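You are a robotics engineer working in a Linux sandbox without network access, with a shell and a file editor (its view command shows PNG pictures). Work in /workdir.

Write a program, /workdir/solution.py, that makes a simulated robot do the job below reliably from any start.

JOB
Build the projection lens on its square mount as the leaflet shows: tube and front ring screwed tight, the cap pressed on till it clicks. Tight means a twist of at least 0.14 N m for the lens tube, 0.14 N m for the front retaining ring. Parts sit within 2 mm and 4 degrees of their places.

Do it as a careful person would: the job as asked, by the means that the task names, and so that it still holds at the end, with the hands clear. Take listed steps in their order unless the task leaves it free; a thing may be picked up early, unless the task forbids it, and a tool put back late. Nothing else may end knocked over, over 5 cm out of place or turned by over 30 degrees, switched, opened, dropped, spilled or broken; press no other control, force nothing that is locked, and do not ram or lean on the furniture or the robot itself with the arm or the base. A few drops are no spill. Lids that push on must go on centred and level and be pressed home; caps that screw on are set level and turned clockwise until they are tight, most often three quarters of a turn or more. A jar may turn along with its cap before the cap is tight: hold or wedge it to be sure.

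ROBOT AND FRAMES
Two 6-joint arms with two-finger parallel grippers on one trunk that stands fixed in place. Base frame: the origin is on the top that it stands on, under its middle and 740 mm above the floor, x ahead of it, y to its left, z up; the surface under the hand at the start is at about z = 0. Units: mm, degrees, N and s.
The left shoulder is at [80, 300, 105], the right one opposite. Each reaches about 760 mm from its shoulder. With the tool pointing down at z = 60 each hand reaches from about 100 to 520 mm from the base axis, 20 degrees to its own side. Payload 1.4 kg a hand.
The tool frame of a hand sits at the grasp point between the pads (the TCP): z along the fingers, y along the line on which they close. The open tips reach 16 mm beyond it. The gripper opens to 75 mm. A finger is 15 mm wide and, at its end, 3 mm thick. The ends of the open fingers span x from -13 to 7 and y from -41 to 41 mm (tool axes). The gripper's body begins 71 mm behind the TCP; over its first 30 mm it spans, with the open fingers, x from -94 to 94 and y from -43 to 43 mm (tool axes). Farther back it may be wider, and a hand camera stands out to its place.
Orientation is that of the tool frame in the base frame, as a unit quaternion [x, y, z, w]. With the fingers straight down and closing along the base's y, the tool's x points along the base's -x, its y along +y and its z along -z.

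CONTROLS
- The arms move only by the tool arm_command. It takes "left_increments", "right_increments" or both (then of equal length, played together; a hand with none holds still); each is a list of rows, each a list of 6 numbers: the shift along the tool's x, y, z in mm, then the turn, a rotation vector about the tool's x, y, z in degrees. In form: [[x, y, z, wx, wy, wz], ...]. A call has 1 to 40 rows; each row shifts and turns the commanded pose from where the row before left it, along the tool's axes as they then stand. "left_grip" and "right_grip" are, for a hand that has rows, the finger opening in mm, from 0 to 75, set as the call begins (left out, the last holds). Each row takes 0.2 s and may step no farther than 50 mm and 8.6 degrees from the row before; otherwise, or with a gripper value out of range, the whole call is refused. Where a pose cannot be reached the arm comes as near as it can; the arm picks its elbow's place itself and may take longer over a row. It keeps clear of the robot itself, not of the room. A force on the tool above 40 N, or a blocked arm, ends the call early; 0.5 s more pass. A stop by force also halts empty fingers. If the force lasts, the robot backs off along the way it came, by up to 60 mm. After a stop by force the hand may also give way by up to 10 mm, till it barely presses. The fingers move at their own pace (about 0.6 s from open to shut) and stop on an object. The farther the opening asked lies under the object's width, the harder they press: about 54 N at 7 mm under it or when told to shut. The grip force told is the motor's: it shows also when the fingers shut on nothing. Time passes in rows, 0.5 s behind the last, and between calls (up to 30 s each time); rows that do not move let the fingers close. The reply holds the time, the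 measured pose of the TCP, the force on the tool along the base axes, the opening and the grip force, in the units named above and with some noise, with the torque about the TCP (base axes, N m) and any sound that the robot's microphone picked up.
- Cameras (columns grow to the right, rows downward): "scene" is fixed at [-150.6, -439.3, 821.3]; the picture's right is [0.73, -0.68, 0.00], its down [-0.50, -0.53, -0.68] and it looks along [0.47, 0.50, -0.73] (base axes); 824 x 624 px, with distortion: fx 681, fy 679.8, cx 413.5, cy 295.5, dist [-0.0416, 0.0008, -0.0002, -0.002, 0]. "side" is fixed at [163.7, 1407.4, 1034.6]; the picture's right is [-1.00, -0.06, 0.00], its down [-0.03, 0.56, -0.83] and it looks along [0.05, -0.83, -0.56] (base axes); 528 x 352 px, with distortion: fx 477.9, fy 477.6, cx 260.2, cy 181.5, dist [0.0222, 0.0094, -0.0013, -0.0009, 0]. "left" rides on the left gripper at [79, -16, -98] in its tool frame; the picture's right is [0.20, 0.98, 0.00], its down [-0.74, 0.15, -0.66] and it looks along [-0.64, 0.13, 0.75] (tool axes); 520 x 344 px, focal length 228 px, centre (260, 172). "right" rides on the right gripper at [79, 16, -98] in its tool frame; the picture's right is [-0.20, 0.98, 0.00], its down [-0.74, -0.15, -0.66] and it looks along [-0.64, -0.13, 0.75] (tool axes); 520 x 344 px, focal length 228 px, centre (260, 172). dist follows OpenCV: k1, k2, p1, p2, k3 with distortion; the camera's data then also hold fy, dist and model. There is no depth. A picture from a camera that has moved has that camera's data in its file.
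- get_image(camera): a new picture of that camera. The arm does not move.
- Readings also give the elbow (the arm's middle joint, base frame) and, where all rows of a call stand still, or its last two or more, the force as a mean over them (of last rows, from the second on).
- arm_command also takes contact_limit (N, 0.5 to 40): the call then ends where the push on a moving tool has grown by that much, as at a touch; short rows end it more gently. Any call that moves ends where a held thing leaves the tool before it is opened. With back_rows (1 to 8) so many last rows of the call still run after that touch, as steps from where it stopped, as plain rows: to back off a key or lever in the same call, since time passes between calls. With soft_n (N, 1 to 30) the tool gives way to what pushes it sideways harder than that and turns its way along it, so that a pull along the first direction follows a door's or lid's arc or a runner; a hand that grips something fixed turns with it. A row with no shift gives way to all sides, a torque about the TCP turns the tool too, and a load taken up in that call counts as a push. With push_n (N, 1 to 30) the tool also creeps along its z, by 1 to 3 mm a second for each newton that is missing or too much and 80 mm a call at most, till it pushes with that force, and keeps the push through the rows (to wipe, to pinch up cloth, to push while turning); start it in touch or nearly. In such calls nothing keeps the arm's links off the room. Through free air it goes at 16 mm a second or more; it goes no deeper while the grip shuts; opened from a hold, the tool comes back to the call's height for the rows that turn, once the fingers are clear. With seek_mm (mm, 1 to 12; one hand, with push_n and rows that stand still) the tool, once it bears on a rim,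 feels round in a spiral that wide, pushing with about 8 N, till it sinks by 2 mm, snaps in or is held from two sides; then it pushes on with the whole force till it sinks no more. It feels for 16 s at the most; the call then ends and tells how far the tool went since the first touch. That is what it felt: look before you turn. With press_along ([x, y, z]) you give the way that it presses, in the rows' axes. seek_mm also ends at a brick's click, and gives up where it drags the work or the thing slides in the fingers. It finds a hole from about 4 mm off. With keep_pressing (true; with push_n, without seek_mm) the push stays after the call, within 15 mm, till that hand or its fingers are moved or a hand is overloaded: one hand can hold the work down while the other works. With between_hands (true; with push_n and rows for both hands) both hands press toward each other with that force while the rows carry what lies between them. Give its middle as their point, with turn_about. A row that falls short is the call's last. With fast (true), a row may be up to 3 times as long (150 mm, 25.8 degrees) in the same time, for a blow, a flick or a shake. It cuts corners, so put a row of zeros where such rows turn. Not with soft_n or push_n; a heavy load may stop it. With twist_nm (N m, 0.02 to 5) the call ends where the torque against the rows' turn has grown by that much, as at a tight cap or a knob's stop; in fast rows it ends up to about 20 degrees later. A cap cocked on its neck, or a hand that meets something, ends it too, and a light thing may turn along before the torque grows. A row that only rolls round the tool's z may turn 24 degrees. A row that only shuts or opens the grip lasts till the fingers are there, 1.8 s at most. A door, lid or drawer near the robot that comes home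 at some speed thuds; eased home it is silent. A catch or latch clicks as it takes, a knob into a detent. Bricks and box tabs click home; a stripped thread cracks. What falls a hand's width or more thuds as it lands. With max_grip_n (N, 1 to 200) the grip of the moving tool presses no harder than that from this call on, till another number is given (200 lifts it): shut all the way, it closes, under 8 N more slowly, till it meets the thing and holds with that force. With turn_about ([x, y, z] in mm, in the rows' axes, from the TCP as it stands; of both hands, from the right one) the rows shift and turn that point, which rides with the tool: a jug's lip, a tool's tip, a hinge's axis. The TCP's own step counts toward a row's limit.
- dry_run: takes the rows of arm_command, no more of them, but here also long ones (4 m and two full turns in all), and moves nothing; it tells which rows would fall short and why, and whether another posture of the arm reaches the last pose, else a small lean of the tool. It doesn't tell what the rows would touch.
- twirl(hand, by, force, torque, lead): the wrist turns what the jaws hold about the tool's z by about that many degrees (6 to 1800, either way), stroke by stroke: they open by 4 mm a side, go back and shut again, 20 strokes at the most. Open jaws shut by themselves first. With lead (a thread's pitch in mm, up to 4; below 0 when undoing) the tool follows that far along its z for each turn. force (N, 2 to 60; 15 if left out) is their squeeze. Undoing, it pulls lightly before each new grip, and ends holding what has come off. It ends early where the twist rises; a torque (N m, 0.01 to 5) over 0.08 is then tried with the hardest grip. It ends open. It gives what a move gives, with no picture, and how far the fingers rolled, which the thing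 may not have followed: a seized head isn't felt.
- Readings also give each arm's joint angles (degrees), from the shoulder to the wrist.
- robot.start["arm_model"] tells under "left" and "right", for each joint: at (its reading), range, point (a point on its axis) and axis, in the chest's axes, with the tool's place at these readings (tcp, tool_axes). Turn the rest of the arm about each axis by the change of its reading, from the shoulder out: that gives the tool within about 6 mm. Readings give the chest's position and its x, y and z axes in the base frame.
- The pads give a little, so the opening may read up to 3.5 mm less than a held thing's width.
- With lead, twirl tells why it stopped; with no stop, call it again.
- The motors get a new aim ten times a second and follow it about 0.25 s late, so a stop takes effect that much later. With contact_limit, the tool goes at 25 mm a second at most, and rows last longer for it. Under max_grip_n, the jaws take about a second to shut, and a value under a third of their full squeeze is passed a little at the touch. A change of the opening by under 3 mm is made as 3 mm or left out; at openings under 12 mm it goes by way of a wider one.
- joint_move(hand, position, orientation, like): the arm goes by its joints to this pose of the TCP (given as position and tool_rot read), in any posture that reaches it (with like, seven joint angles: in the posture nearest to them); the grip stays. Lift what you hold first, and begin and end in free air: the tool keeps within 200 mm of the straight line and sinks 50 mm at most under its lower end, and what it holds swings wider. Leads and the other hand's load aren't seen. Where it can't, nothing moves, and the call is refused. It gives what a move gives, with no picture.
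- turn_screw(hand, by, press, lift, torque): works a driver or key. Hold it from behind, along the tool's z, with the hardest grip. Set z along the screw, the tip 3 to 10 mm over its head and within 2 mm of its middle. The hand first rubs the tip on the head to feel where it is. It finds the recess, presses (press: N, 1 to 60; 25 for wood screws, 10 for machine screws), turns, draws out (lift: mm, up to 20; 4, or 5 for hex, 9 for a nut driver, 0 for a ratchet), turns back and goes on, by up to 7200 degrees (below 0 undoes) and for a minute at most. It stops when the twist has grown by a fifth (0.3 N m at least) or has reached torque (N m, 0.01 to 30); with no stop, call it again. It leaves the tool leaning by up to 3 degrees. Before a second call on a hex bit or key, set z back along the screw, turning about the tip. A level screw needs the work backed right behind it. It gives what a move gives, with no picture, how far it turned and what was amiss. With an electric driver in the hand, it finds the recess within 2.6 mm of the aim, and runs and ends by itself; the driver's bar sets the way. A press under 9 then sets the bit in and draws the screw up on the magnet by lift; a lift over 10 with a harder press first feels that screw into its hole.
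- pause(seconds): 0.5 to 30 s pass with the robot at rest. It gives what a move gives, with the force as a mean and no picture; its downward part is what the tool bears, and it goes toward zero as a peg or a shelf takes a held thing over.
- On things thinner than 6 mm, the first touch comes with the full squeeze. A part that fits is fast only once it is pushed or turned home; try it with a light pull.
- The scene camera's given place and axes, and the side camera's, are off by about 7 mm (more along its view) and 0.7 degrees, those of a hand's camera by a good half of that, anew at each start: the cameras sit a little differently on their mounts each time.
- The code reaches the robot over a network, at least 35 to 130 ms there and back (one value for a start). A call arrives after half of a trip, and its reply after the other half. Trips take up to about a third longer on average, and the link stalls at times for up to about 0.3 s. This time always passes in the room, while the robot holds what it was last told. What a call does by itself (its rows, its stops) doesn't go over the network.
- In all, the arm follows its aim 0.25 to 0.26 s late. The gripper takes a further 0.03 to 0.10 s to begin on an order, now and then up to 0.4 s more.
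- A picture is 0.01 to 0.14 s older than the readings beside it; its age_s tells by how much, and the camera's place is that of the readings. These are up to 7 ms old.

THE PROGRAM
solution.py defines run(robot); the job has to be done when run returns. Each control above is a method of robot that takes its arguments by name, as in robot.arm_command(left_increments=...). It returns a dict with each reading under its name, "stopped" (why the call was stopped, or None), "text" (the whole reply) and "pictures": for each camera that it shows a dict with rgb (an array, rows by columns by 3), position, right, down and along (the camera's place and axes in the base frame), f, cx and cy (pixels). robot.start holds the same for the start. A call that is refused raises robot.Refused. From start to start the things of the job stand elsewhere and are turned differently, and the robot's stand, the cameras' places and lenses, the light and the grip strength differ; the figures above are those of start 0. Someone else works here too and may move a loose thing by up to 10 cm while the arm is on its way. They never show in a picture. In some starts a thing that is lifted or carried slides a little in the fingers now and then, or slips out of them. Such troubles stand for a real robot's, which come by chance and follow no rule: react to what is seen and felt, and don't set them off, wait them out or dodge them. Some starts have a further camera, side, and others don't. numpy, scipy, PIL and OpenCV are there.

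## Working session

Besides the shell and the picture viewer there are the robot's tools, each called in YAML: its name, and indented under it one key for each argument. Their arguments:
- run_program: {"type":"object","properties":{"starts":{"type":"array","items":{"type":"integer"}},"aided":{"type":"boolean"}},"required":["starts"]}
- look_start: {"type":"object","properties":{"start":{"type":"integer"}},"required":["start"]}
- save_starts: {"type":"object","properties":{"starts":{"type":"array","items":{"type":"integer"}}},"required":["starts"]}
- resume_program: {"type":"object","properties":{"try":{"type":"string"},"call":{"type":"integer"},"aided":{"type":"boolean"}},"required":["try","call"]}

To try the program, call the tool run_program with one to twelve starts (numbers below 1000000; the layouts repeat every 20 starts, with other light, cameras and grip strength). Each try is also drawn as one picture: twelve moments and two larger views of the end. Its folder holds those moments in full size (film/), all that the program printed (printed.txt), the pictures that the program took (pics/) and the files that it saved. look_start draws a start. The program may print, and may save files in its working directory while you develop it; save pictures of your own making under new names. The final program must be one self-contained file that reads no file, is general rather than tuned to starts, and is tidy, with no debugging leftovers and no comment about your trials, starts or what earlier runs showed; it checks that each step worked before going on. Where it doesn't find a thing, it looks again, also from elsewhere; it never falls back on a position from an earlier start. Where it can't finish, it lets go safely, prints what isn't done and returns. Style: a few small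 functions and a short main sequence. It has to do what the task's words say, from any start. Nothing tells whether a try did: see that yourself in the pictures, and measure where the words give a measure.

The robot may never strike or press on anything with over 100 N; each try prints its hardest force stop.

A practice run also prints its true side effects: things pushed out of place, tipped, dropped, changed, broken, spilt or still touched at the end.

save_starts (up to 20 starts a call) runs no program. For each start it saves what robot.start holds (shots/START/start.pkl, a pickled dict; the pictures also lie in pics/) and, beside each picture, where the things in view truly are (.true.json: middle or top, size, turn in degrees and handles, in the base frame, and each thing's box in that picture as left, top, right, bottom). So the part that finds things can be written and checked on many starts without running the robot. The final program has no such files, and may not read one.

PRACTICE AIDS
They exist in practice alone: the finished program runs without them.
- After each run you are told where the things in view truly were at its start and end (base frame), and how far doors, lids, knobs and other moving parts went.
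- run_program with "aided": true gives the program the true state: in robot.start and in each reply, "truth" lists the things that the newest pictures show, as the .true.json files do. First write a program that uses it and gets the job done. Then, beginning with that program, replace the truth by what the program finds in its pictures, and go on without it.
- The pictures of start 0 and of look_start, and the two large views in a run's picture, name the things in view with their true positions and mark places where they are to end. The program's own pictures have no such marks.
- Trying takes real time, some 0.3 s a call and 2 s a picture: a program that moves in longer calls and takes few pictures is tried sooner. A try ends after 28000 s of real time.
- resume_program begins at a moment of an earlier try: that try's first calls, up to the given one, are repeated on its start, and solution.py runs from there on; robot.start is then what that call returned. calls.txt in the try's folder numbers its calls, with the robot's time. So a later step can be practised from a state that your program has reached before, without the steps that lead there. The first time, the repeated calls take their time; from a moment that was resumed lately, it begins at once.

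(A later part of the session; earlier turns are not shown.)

View /tmp/m0.png

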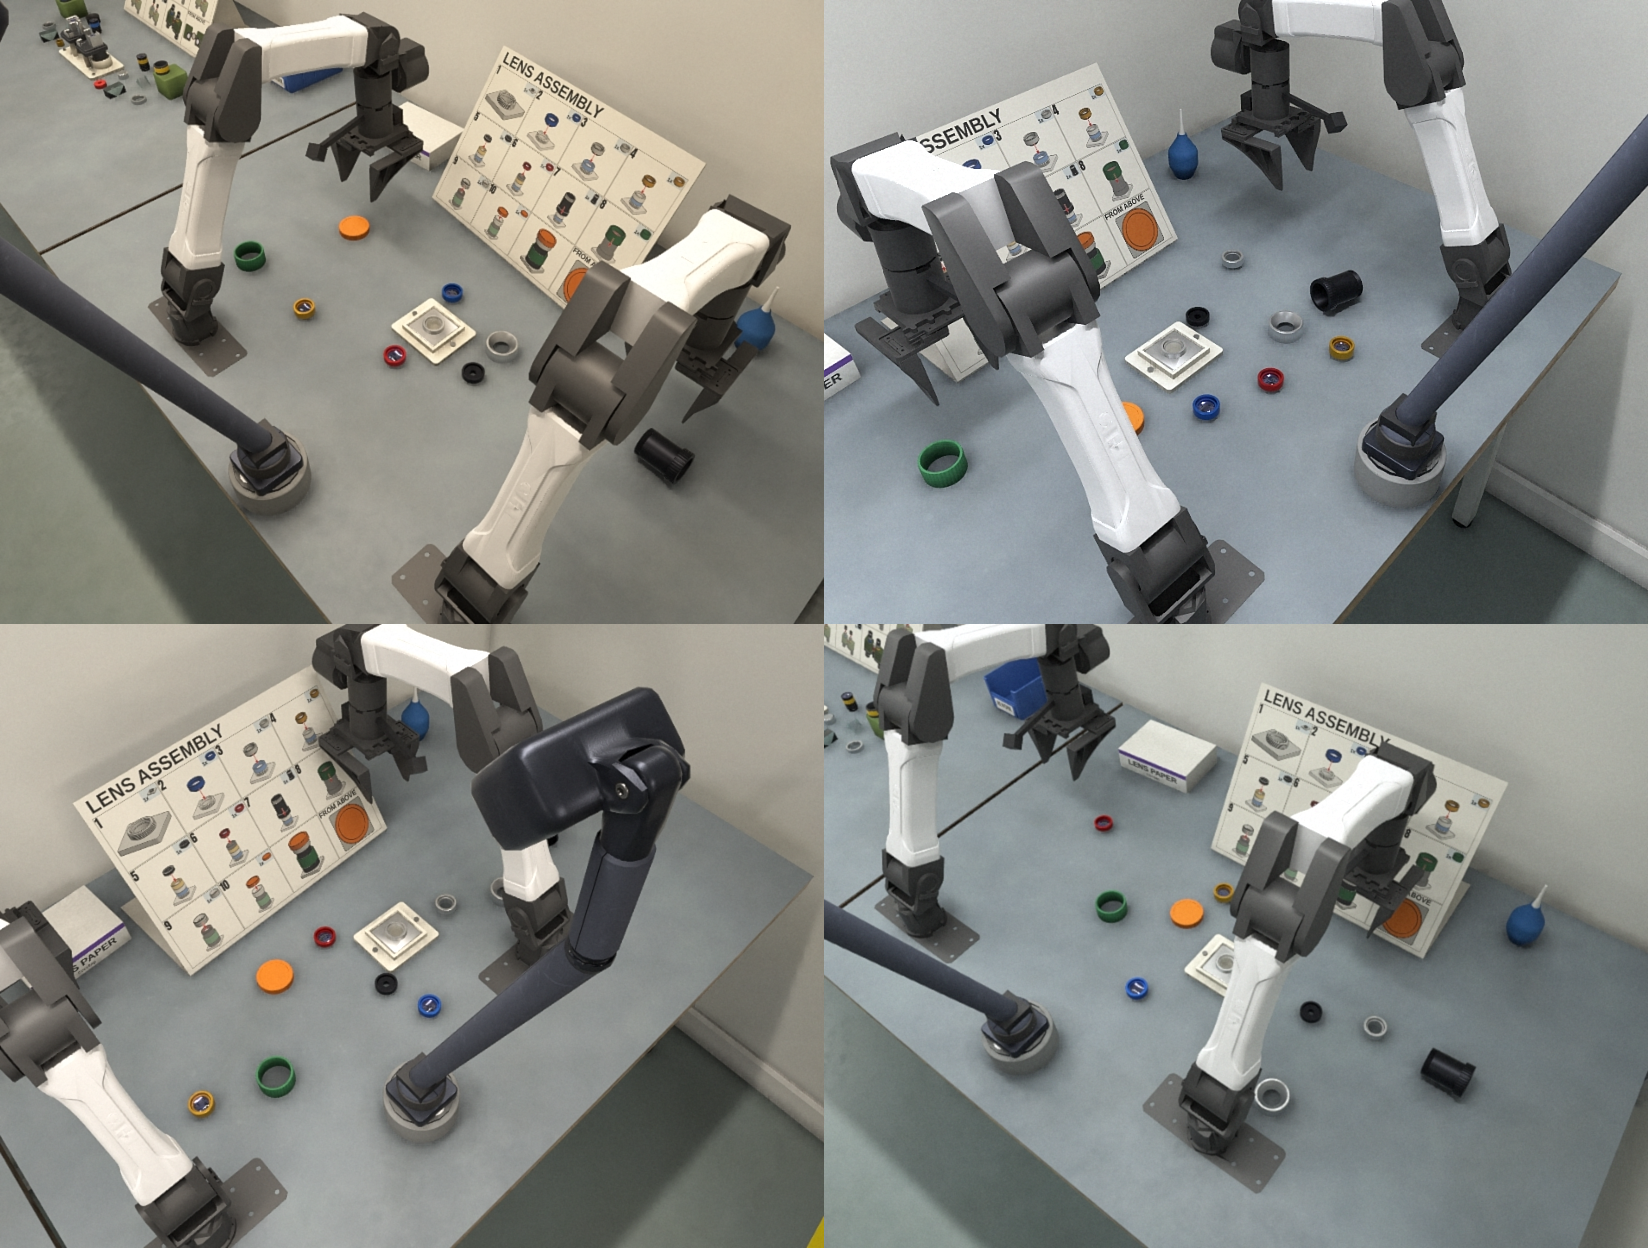

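View /tmp/m1.png

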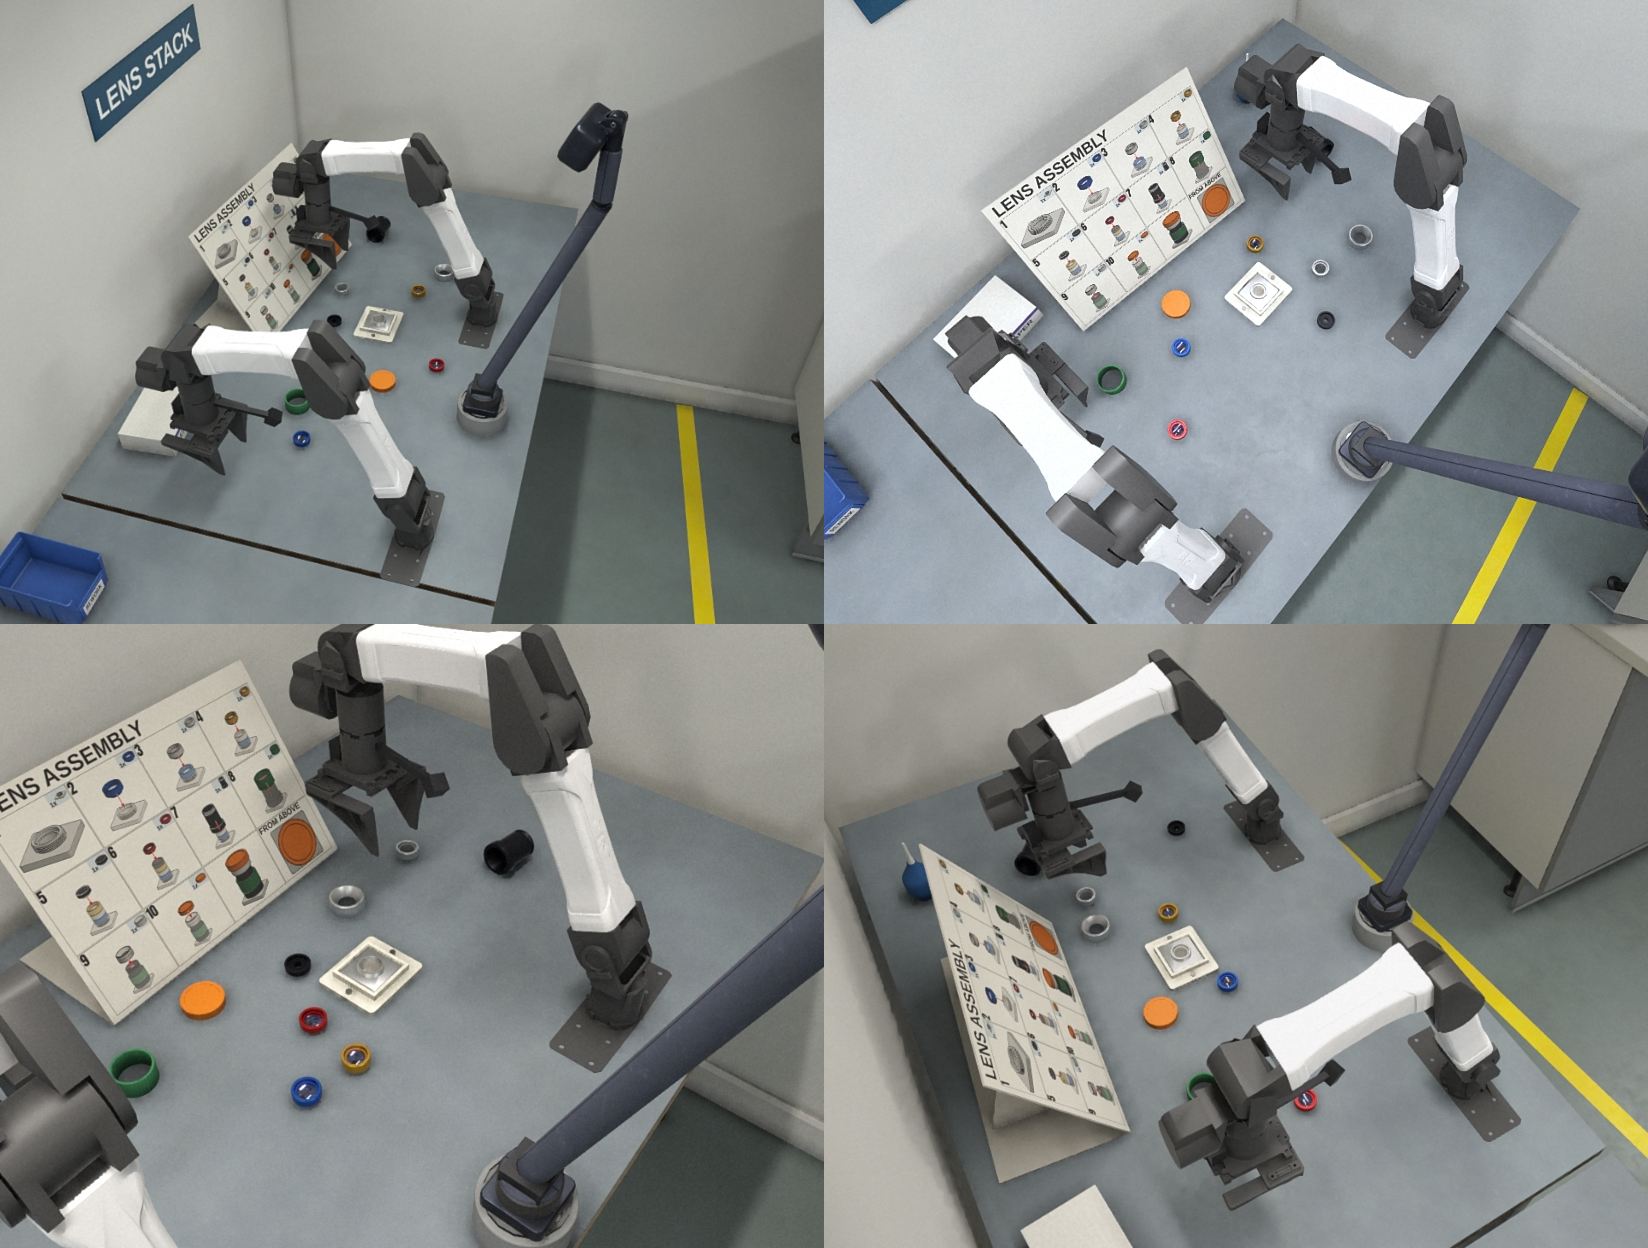

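```bash
cd /workdir; python3 -c "
import json,pickle
for i in range(20):
    t=json.load(open(f'shots/{i}/pics/000_scene.true.json'))['things']
    s=pickle.load(open(f'shots/{i}/start.pkl','rb'))
    d={x['name']:x for x in t}
    m=d['square lens mount']['centre']
    print(i,m,'L',s['left_position'],'R',s['right_position'])
    print('    ',' '.join('%s(%d,%d%s)'%(n.split()[0][:4],d[n]['centre'][0]-m[0],d[n]['centre'][1]-m[1], '' if d[n]['tilt']==0 else ' y%d t%d'%(d[n]['yaw'],d[n]['tilt'])) if n in d else n+'??' for n in ['blue lens cell','spacer ring','gold lens cell','aperture stop','red lens cell','lens tube','ribbed grip ring','front retaining ring','orange dust cap','lens leaflet']), [n for n in d if n not in ['blue lens cell','spacer ring','gold lens cell','aperture stop','red lens cell','lens tube','ribbed grip ring','front retaining ring','orange dust cap','lens leaflet','square lens mount','dust blower','sealed lens paper pack','rework bin']])
"
```

```text
0 [330.0, 40.0, 16.0] L [396.3, 294.6, 113.9] R [395.2, -295.9, 121.2]
     blue(76,35) spac(52,-203) gold(-122,170) aper(-16,-101) red(-79,2) lens(63,-372 y89 t94) ribb(-120,330) fron(50,-97) oran(62,271) lens(297,20) []
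1 [330.0, 40.0, 16.0] L [398.0, 295.5, 112.9] R [397.3, -295.5, 119.4]
     blue(-100,41) spac(84,-209) gold(-163,-159) aper(30,-76) red(-129,-50) lens(-92,-243 y-105 t94) ribb(63,312) fron(-79,-141) oran(-37,125) lens(280,19) []
2 [230.0, -160.0, 16.0] L [397.2, 295.0, 124.8] R [396.8, -295.5, 126.1]
     blue(-128,49) spac(-10,-98) gold(-32,376) aper(-57,70) red(72,84) lens(-9,-334 y138 t94) ribb(-68,280) fron(-57,-185) oran(67,183) lens(266,73) []
3 [280.0, -160.0, 16.0] L [396.1, 295.3, 112.4] R [396.8, -295.0, 119.2]
     blue(-114,87) spac(42,-242) gold(118,93) aper(10,-150) red(121,374) lens(34,-360 y91 t94) ribb(-19,225) fron(-137,-180) oran(48,118) lens(292,-30) []
4 [280.0, -210.0, 16.0] L [395.7, 295.8, 112.9] R [396.7, -295.7, 119.2]
     blue(47,364) spac(119,-92) gold(-58,-131) aper(100,19) red(-158,96) lens(100,-333 y-93 t94) ribb(89,277) fron(-100,-216) oran(-60,170) lens(281,-78) []
5 [330.0, -110.0, 16.0] L [394.2, 295.8, 114.1] R [395.9, -295.3, 120.9]
     blue(36,179) spac(-58,-119) gold(73,-75) aper(-133,-42) red(-63,292) lens(131,-340 y-9 t94) ribb(88,307) fron(-75,-227) oran(104,122) lens(273,59) []
6 [330.0, -160.0, 16.0] L [395.1, 295.6, 112.7] R [397.6, -294.7, 119.1]
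     blue(-61,184) spac(116,-222) gold(-74,116) aper(83,48) red(4,103) lens(-14,-299 y-95 t94) ribb(108,287) fron(112,-81) oran(135,162) lens(294,47) []
7 [330.0, -110.0, 16.0] L [396.8, 295.5, 113.2] R [397.3, -295.0, 118.9]
     blue(-42,84) spac(88,-197) gold(-22,-92) aper(-128,-272) red(-41,324) lens(136,-326 y-129 t94) ribb(84,241) fron(101,-122) oran(78,82) lens(280,24) []
8 [330.0, 40.0, 16.0] L [397.9, 295.2, 115.8] R [397.9, -295.1, 119.5]
     blue(-64,-91) spac(64,-74) gold(-181,-30) aper(-121,-30) red(121,-162) lens(-109,-209 y149 t94) ribb(48,314) fron(-24,-178) oran(-51,152) lens(293,8) []
9 [330.0, 40.0, 16.0] L [398.2, 295.3, 110.9] R [396.7, -295.6, 119.2]
     blue(-75,142) spac(62,-210) gold(35,-81) aper(126,-71) red(-146,95) lens(22,-291 y47 t94) ribb(38,340) fron(-77,-105) oran(117,176) lens(285,-65) []
10 [330.0, 40.0, 16.0] L [398.3, 294.9, 112.9] R [397.6, -295.8, 119.5]
     blue(-57,91) spac(-24,-224) gold(130,273) aper(71,63) red(-75,21) lens(41,-345 y77 t94) ribb(-83,303) fron(-100,-129) oran(55,198) lens(274,40) []
11 [330.0, 40.0, 16.0] L [396.0, 295.1, 121.6] R [398.0, -295.6, 126.9]
     blue(-79,38) spac(18,-109) gold(2,259) aper(81,72) red(-96,-118) lens(18,-300) ribb(73,320) fron(-91,-200) oran(22,179) lens(296,29) []
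12 [330.0, 140.0, 16.0] L [398.4, 295.0, 110.8] R [396.7, -295.7, 119.2]
     blue(-93,20) spac(17,-258) gold(-168,-163) aper(117,-20) red(53,-121) lens(114,-299) ribb(52,235) fron(-65,-182) oran(44,94) lens(278,-19) []
13 [330.0, -60.0, 16.0] L [397.3, 294.9, 112.9] R [397.0, -294.9, 118.9]
     blue(32,-70) spac(77,-136) gold(199,296) aper(68,67) red(-134,249) lens(-65,-272 y-51 t94) ribb(100,273) fron(-58,-161) oran(-53,89) lens(291,-29) []
14 [330.0, 40.0, 16.0] L [391.7, 295.3, 114.5] R [397.5, -294.8, 119.8]
     blue(-37,351) spac(108,-128) gold(16,95) aper(-170,56) red(121,36) lens(34,-386 y74 t94) ribb(-112,240) fron(-6,-174) oran(76,201) lens(274,17) []
15 [330.0, 40.0, 16.0] L [396.4, 295.5, 113.4] R [397.4, -295.2, 119.9]
     blue(-70,63) spac(68,-222) gold(65,-129) aper(66,-69) red(-178,58) lens(85,-319 y-162 t94) ribb(-62,247) fron(-136,-119) oran(13,158) lens(288,-34) []
16 [230.0, -60.0, 16.0] L [396.6, 295.4, 112.9] R [399.1, -295.6, 119.1]
     blue(-106,-39) spac(42,-105) gold(-6,405) aper(102,-393) red(-5,187) lens(24,-278 y82 t94) ribb(-48,273) fron(-66,-158) oran(118,66) lens(295,-88) []
17 [330.0, -60.0, 16.0] L [395.3, 295.0, 113.4] R [397.2, -295.0, 119.8]
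     blue(-84,230) spac(91,-119) gold(-15,98) aper(45,-329) red(-171,35) lens(-94,-208) ribb(49,368) fron(-24,-76) oran(86,130) lens(281,13) []
18 [280.0, -10.0, 16.0] L [395.7, 295.1, 112.8] R [396.8, -295.4, 119.2]
     blue(-118,206) spac(41,-91) gold(-30,76) aper(14,-208) red(65,11) lens(40,-291 y-106 t94) ribb(72,378) fron(-68,-89) oran(-23,227) lens(281,-1) []
19 [280.0, -160.0, 16.0] L [395.9, 295.1, 112.0] R [396.3, -295.2, 119.2]
     blue(-135,-22) spac(-15,-102) gold(-188,220) aper(86,29) red(58,-124) lens(13,-300) ribb(-47,255) fron(-97,-83) oran(114,117) lens(293,2) []
```

```bash
cd /workdir; python3 -c "
from PIL import Image
im=Image.open('shots/6/pics/000_scene.png').crop((0,20,460,520)).resize((1380,1500),Image.LANCZOS); im.save('/tmp/a.png')
"
```

```text
(no output)
```

View /tmp/a.png

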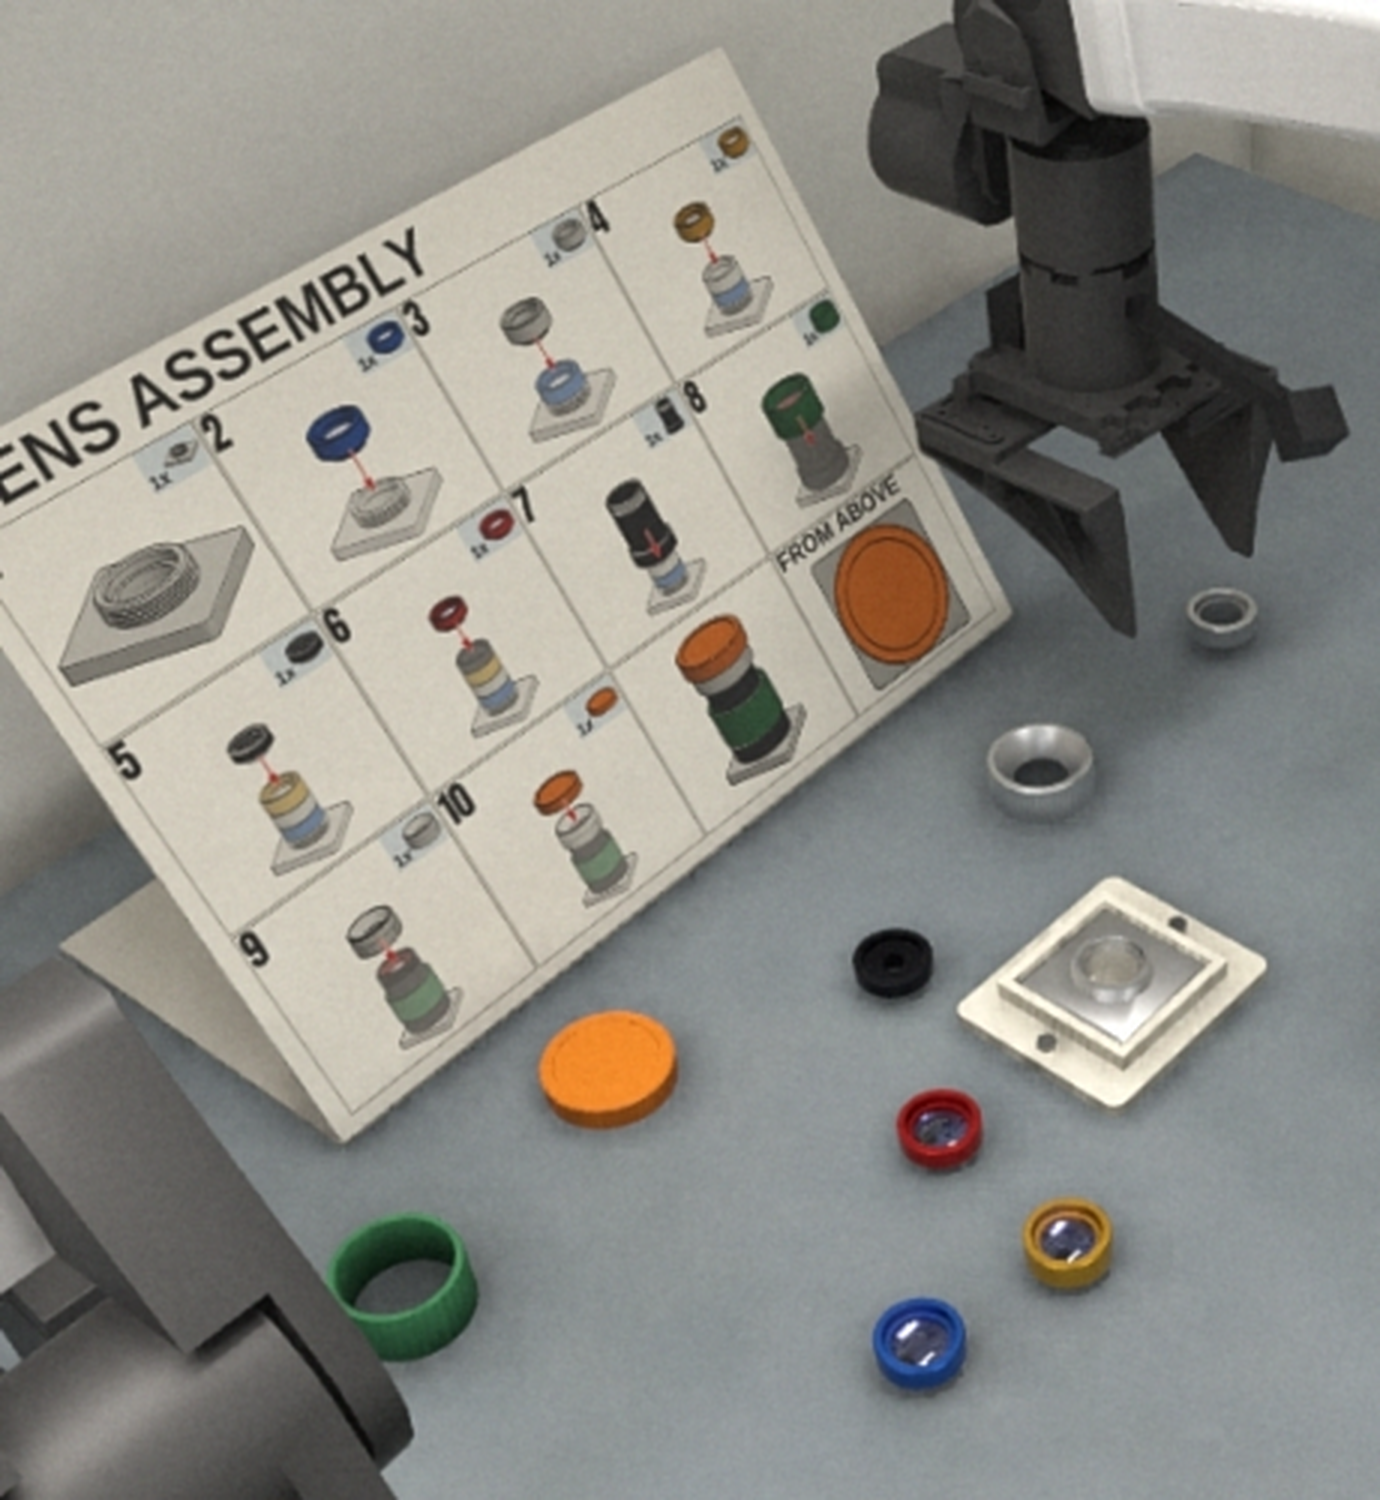

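look_start:
  start: 11

```text
t: 0.0
left_position: [396.0, 295.1, 121.6]
left_tool_rot: [0.0, 1.0, -0.004, -0.011]
left_force: [-0.1, -1.5, 0.2]
left_torque: [0.0, 0.0, -0.01]
left_width: 75.0
left_grasp_force: 0.1
left_joint angles: [0.6, 25.5, 0.0, 74.3, 81.5, 89.6, 0.6]
left_elbow: [194.0, 299.2, 343.0]
right_position: [398.0, -295.6, 126.9]
right_tool_rot: [-0.011, 1.0, 0.005, -0.011]
right_force: [1.7, -0.2, -0.2]
right_torque: [0.0, 0.0, -0.02]
right_width: 75.0
right_grasp_force: 0.0
right_joint angles: [0.5, 26.2, 0.0, 72.0, 83.1, 89.4, -0.7]
right_elbow: [197.2, -299.0, 342.1]
chest position: [0.0, -0.2, 105.0]
chest axes: [[1.0, 0.0, 0.0], [0.0, 1.0, 0.0], [0.0, 0.0, 1.0]]
pictures: runs/002_start11/pics/000_scene.png, runs/002_start11/pics/000_right.png, runs/002_start11/pics/000_left.png, runs/002_start11/pics/000_side.png
```

View /workdir/runs/002_start11/pics/000_scene.png

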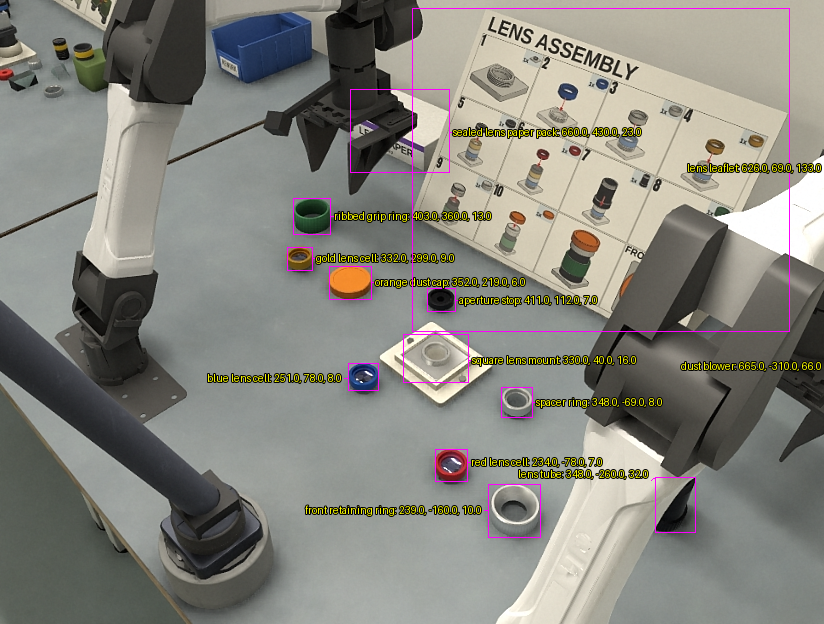

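```bash
cd /workdir; python3 -c "
from PIL import Image
import json,numpy as np
# crop the leaflet in all starts, rectified
import cv2
tiles=[]
for i in range(20):
    t={x['name']:x for x in json.load(open(f'shots/{i}/pics/000_scene.true.json'))['things']}
    b=t['lens leaflet']['box']
    im=Image.open(f'shots/{i}/pics/000_scene.png').crop(b).resize((380,380),Image.LANCZOS)
    tiles.append(im)
W=Image.new('RGB',(380*5,380*4))
for i,im in enumerate(tiles): W.paste(im,((i%5)*380,(i//5)*380))
W.save('/tmp/a.png')
"
```

```text
(no output)
```

View /tmp/a.png

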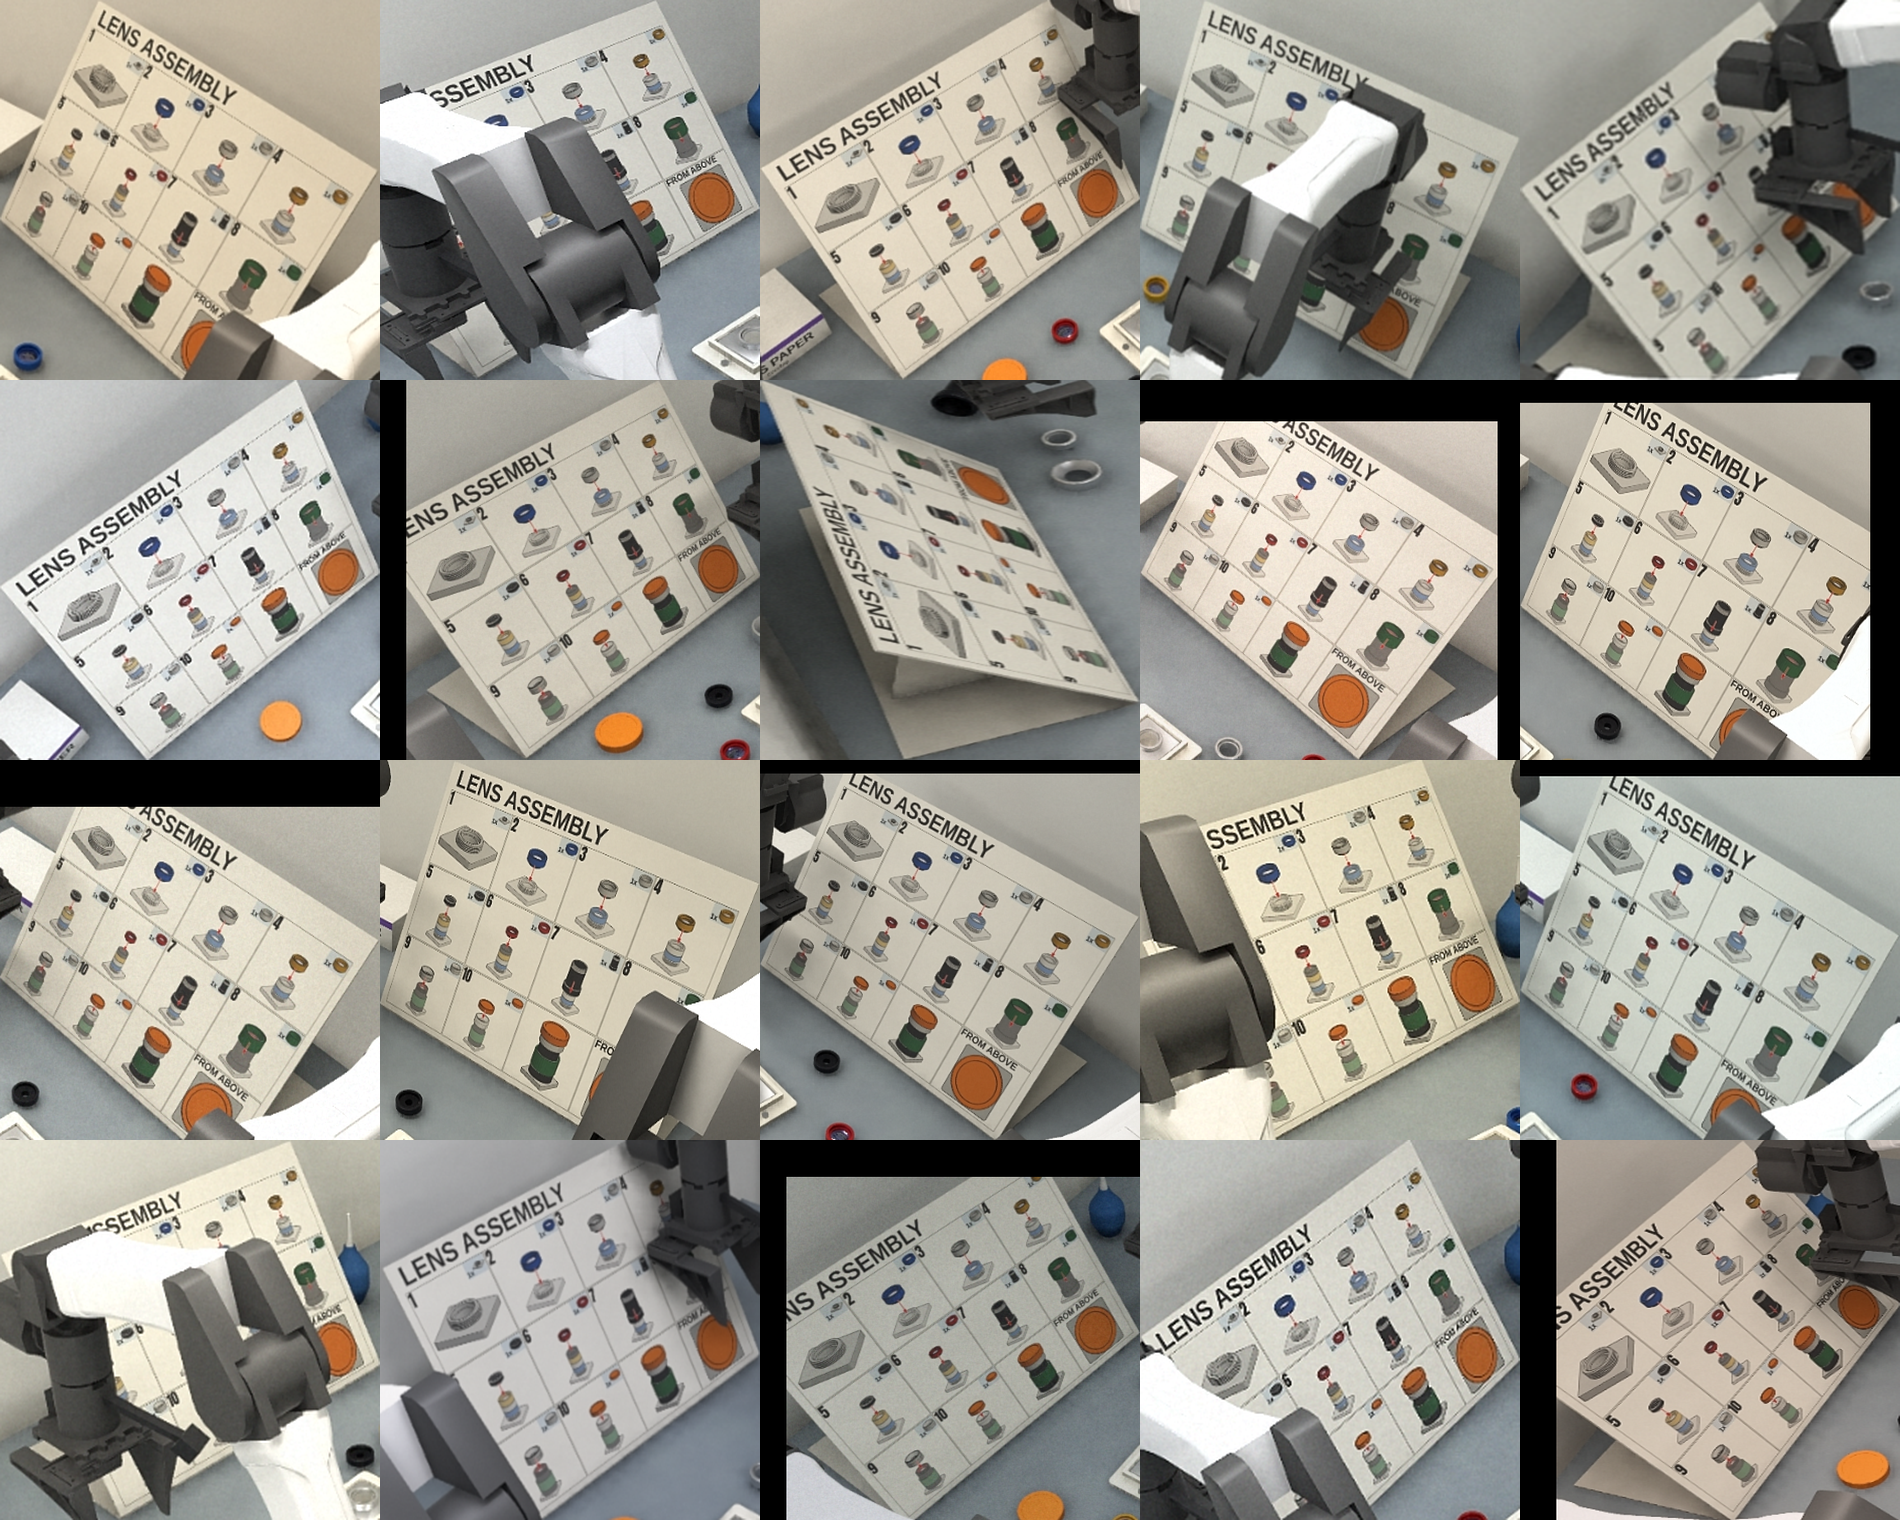

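```bash
mkdir -p /workdir/dev; cd /workdir; cat > dev/base0.py <<'EOF'
import numpy as np, pickle, time
from scipy.spatial.transform import Rotation as Rot
def rv(v): return Rot.from_rotvec(v).as_matrix()
def down(yaw):
    return rv([0,0,np.radians(yaw)]) @ np.diag([-1.,1,-1])
LOG=[]
def slim(r):
    return {k:v for k,v in r.items()}
class Arm:
    def __init__(s,robot,side):
        s.robot,s.side=robot,side
        s.take(robot.start); s.cp,s.cR=s.p.copy(),s.R.copy()
    def take(s,r):
        s.r=r
        s.p=np.array(r[s.side+'_position'],float); s.R=Rot.from_quat(r[s.side+'_tool_rot']).as_matrix()
        s.q=np.array(r[s.side+'_joint angles']); s.F=np.array(r[s.side+'_force']); s.T=np.array(r[s.side+'_torque']); s.w=r[s.side+'_width']
    def rows(s,p0,R0,p1,R1,step=30,ang=8):
        w=Rot.from_matrix(R0.T@R1).as_rotvec()
        n=int(max(1,np.ceil(np.linalg.norm(p1-p0)/step),np.ceil(np.degrees(np.linalg.norm(w))/ang)))
        out=[];R=R0
        for i in range(n):
            out.append(list(R.T@(p1-p0)/n)+list(np.degrees(w)/n)); R=R@rv(w/n)
        return out
    def send(s,rows,grip=None,**k):
        a={s.side+'_increments':[[float(x) for x in r] for r in rows]}
        if grip is not None: a[s.side+'_grip']=grip
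        r=s.robot.arm_command(**a,**k); s.take(r); return r
    def go(s,p,R,grip=None,step=30,still=0,**k):
        p=np.array(p,float)
        rows=s.rows(s.cp,s.cR,p,R,step)+[[0]*6]*still
        while rows:
            r=s.send(rows[:40],grip,**k); rows=rows[40:]
        s.cp,s.cR=p,R
        return r
    def err(s):
        return np.round(s.p-s.cp,1), np.round(np.degrees(Rot.from_matrix(s.R@s.cR.T).as_rotvec()),1)
EOF
cat > solution.py <<'EOF'
import os,sys
def run(robot):
    print(os.getcwd(), os.path.exists('/workdir/dev/base0.py'), sys.version, os.cpu_count())
    print([m for m in dir(robot) if not m.startswith('_')])
    print(robot.start.keys())
    r=robot.arm_command(left_increments=[[0]*6])
    print(r['text']); print(r.keys(), r['pictures'].keys())
    for i in range(3):
        r=robot.arm_command(left_increments=[[0]*6]); print(r['t'],r['left_position'],r['left_tool_rot'])
    for i in range(12):
        r=robot.arm_command(left_increments=[[1,0,0,0,0,0]]); print('x',r['t'],r['left_position'],r['left_tool_rot'],r['left_force'])
    for i in range(12):
        r=robot.arm_command(left_increments=[[-1,0,0,0,0,0]]); print('-x',r['t'],r['left_position'],r['left_tool_rot'],r['left_force'])
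    for i in range(8):
        r=robot.arm_command(left_increments=[[0,1,0,0,0,0]]); print('y',r['t'],r['left_position'],r['left_tool_rot'],r['left_force'])
    for i in range(8):
        r=robot.arm_command(left_increments=[[0,-1,0,0,0,0]]); print('-y',r['t'],r['left_position'],r['left_tool_rot'],r['left_force'])
    for i in range(10):
        r=robot.arm_command(left_increments=[[0,0,-2,0,0,0]]); print('up',r['t'],r['left_position'],r['left_tool_rot'],r['left_force'])
    for i in range(10):
        r=robot.arm_command(left_increments=[[0,0,2,0,0,0]]); print('dn',r['t'],r['left_position'],r['left_tool_rot'],r['left_force'])
    r=robot.get_image(camera='left'); print(r.keys(), r['text'])
    r=robot.dry_run(left_increments=[[-200,0,0,0,0,0]]); print(r)
    r=robot.pause(seconds=1); print(r['text'])
EOF
```

```text
(no output)
```

run_program:
  starts: [0]
  aided: true

```text
start 0: the program ran to its end; ended at 52 s after 67 calls; force stops 0; side effects: none; picture: runs/003_start0/film.png
truly, at the start (base frame, mm): blue lens cell middle [406.0, 75.0, 8.0], turned -148.0 degrees; spacer ring middle [382.0, -163.0, 8.0], turned -123.0 degrees; gold lens cell middle [208.0, 210.0, 9.0], turned -142.0 degrees; aperture stop middle [314.0, -61.0, 7.0], turned 142.0 degrees; red lens cell middle [251.0, 42.0, 7.0], turned -166.0 degrees; ribbed grip ring middle [210.0, 370.0, 13.0], turned 163.0 degrees; lens tube middle [393.0, -332.0, 23.0], turned 89.0 degrees; front retaining ring middle [380.0, -57.0, 10.0], turned -85.0 degrees; orange dust cap middle [392.0, 311.0, 6.0], turned 161.0 degrees; square lens mount middle [330.0, 40.0, 16.0], turned -90.0 degrees; dust blower middle [665.0, -310.0, 66.0], turned -90.0 degrees; sealed lens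 paper pack middle [660.0, 430.0, 23.0], turned -85.0 degrees; lens leaflet middle [627.0, 60.0, 133.0], turned -97.0 degrees
truly, at the end (base frame, mm): blue lens cell middle [406.0, 75.0, 8.0], turned -148.0 degrees; spacer ring middle [382.0, -163.0, 8.0], turned -123.0 degrees; gold lens cell middle [208.0, 210.0, 9.0], turned -142.0 degrees; aperture stop middle [314.0, -61.0, 7.0], turned 142.0 degrees; red lens cell middle [251.0, 42.0, 7.0], turned -166.0 degrees; ribbed grip ring middle [210.0, 370.0, 13.0], turned 163.0 degrees; lens tube middle [393.0, -332.0, 23.0], turned 89.0 degrees; front retaining ring middle [380.0, -57.0, 10.0], turned -85.0 degrees; orange dust cap middle [392.0, 311.0, 6.0], turned 161.0 degrees; dust blower middle [665.0, -310.0, 66.0], turned -90.0 degrees; square lens mount middle [330.0, 40.0, 16.0], turned -90.0 degrees; sealed lens paper pack middle [660.0, 430.0, 23.0], turned -85.0 degrees; lens leaflet middle [627.0, 60.0, 133.0], turned -97.0 degrees
], 'yaw': -148.0, 'tilt': 0, 'foot_top_z': [0.0, 15.0]}, {'name': 'spacer ring', 'centre': [382.0, -163.0, 8.0], 'size': [34.0, 34.0, 16.0], 'yaw': -123.0, 'tilt': 0, 'foot_top_z': [0.0, 16.0]}, {'name': 'gold lens cell', 'centre': [208.0, 210.0, 9.0], 'size': [34.0, 34.0, 17.0], 'yaw': -142.0, 'tilt': 0, 'foot_top_z': [0.0, 17.0]}, {'name': 'aperture stop', 'centre': [314.0, -61.0, 7.0], 'size': [34.0, 34.0, 13.0], 'yaw': 142.0, 'tilt': 0, 'foot_top_z': [0.0, 13.0]}, {'name': 'red lens cell', 'centre': [251.0, 42.0, 7.0], 'size': [34.0, 34.0, 14.0], 'yaw': -166.0, 'tilt': 0, 'foot_top_z': [0.0, 14.0]}, {'name': 'ribbed grip ring', 'centre': [210.0, 370.0, 13.0], 'size': [51.0, 51.0, 26.0], 'yaw': 163.0, 'tilt': 0, 'foot_top_z': [0.0, 26.0]}, {'name': 'lens tube', 'centre':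 [393.0, -332.0, 23.0], 'size': [49.0, 49.0, 63.0], 'yaw': 89.0, 'tilt': 94, 'foot_top_z': [-4.0, 50.0]}, {'name': 'front retaining ring', 'centre': [380.0, -57.0, 10.0], 'size': [49.0, 49.0, 20.0], 'yaw': -85.0, 'tilt': 0, 'foot_top_z': [0.0, 20.0]}, {'name': 'orange dust cap', 'centre': [392.0, 311.0, 6.0], 'size': [55.0, 55.0, 12.0], 'yaw': 161.0, 'tilt': 0, 'foot_top_z': [0.0, 12.0]}, {'name': 'dust blower', 'centre': [665.0, -310.0, 66.0], 'size': [54.0, 54.0, 132.0], 'yaw': -90.0, 'tilt': 0, 'foot_top_z': [0.0, 132.0]}, {'name': 'square lens mount', 'centre': [330.0, 40.0, 16.0], 'size': [56.0, 56.0, 15.0], 'yaw': -90.0, 'tilt': 0, 'foot_top_z': [8.0, 23.0]}, {'name': 'sealed lens paper pack', 'centre': [660.0, 430.0, 23.0], 'size': [160.0, 110.0, 45.0], 'yaw': -85.0, 'tilt': 0, 'foot_top_z': [0.0, 45.0]}, {'name': 'lens leaflet', 'centre': [627.0, 60.0, 133.0], 'size': [420.0, 193.0, 265.0], 'yaw': -97.0, 'tilt': 0, 'foot_top_z': [0.0, 265.0]}], 'pictures': {}}
t: 52.5
left_position: [396.6, 295.9, 116.8]
left_tool_rot: [0.0, 1.0, -0.005, -0.008]
left_force: [1.6, 0.4, 1.2]
left_mean force: [1.64, 0.6, 1.38]
left_torque: [0.0, 0.05, -0.05]
left_width: 75.1
left_grasp_force: 0.1
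left_joint angles: [0.4, 25.2, 0.0, 75.7, 80.0, 89.5, 0.3]
left_elbow: [192.1, 298.9, 344.0]
right_position: [395.2, -295.8, 121.2]
right_tool_rot: [0.003, 1.0, 0.003, -0.019]
right_force: [0.1, -0.5, 1.0]
right_mean force: [0.09, -0.2, -0.04]
right_torque: [0.01, 0.02, 0.0]
right_width: 75.1
right_grasp_force: 0.1
right_joint angles: [0.5, 26.3, 0.0, 73.4, 82.5, 89.7, 0.7]
right_elbow: [197.1, -299.0, 341.8]
chest position: [-0.0, 0.1, 105.1]
chest axes: [[1.0, 0.0, 0.0], [0.0, 1.0, 0.0], [0.0, 0.0, 1.0]]
```

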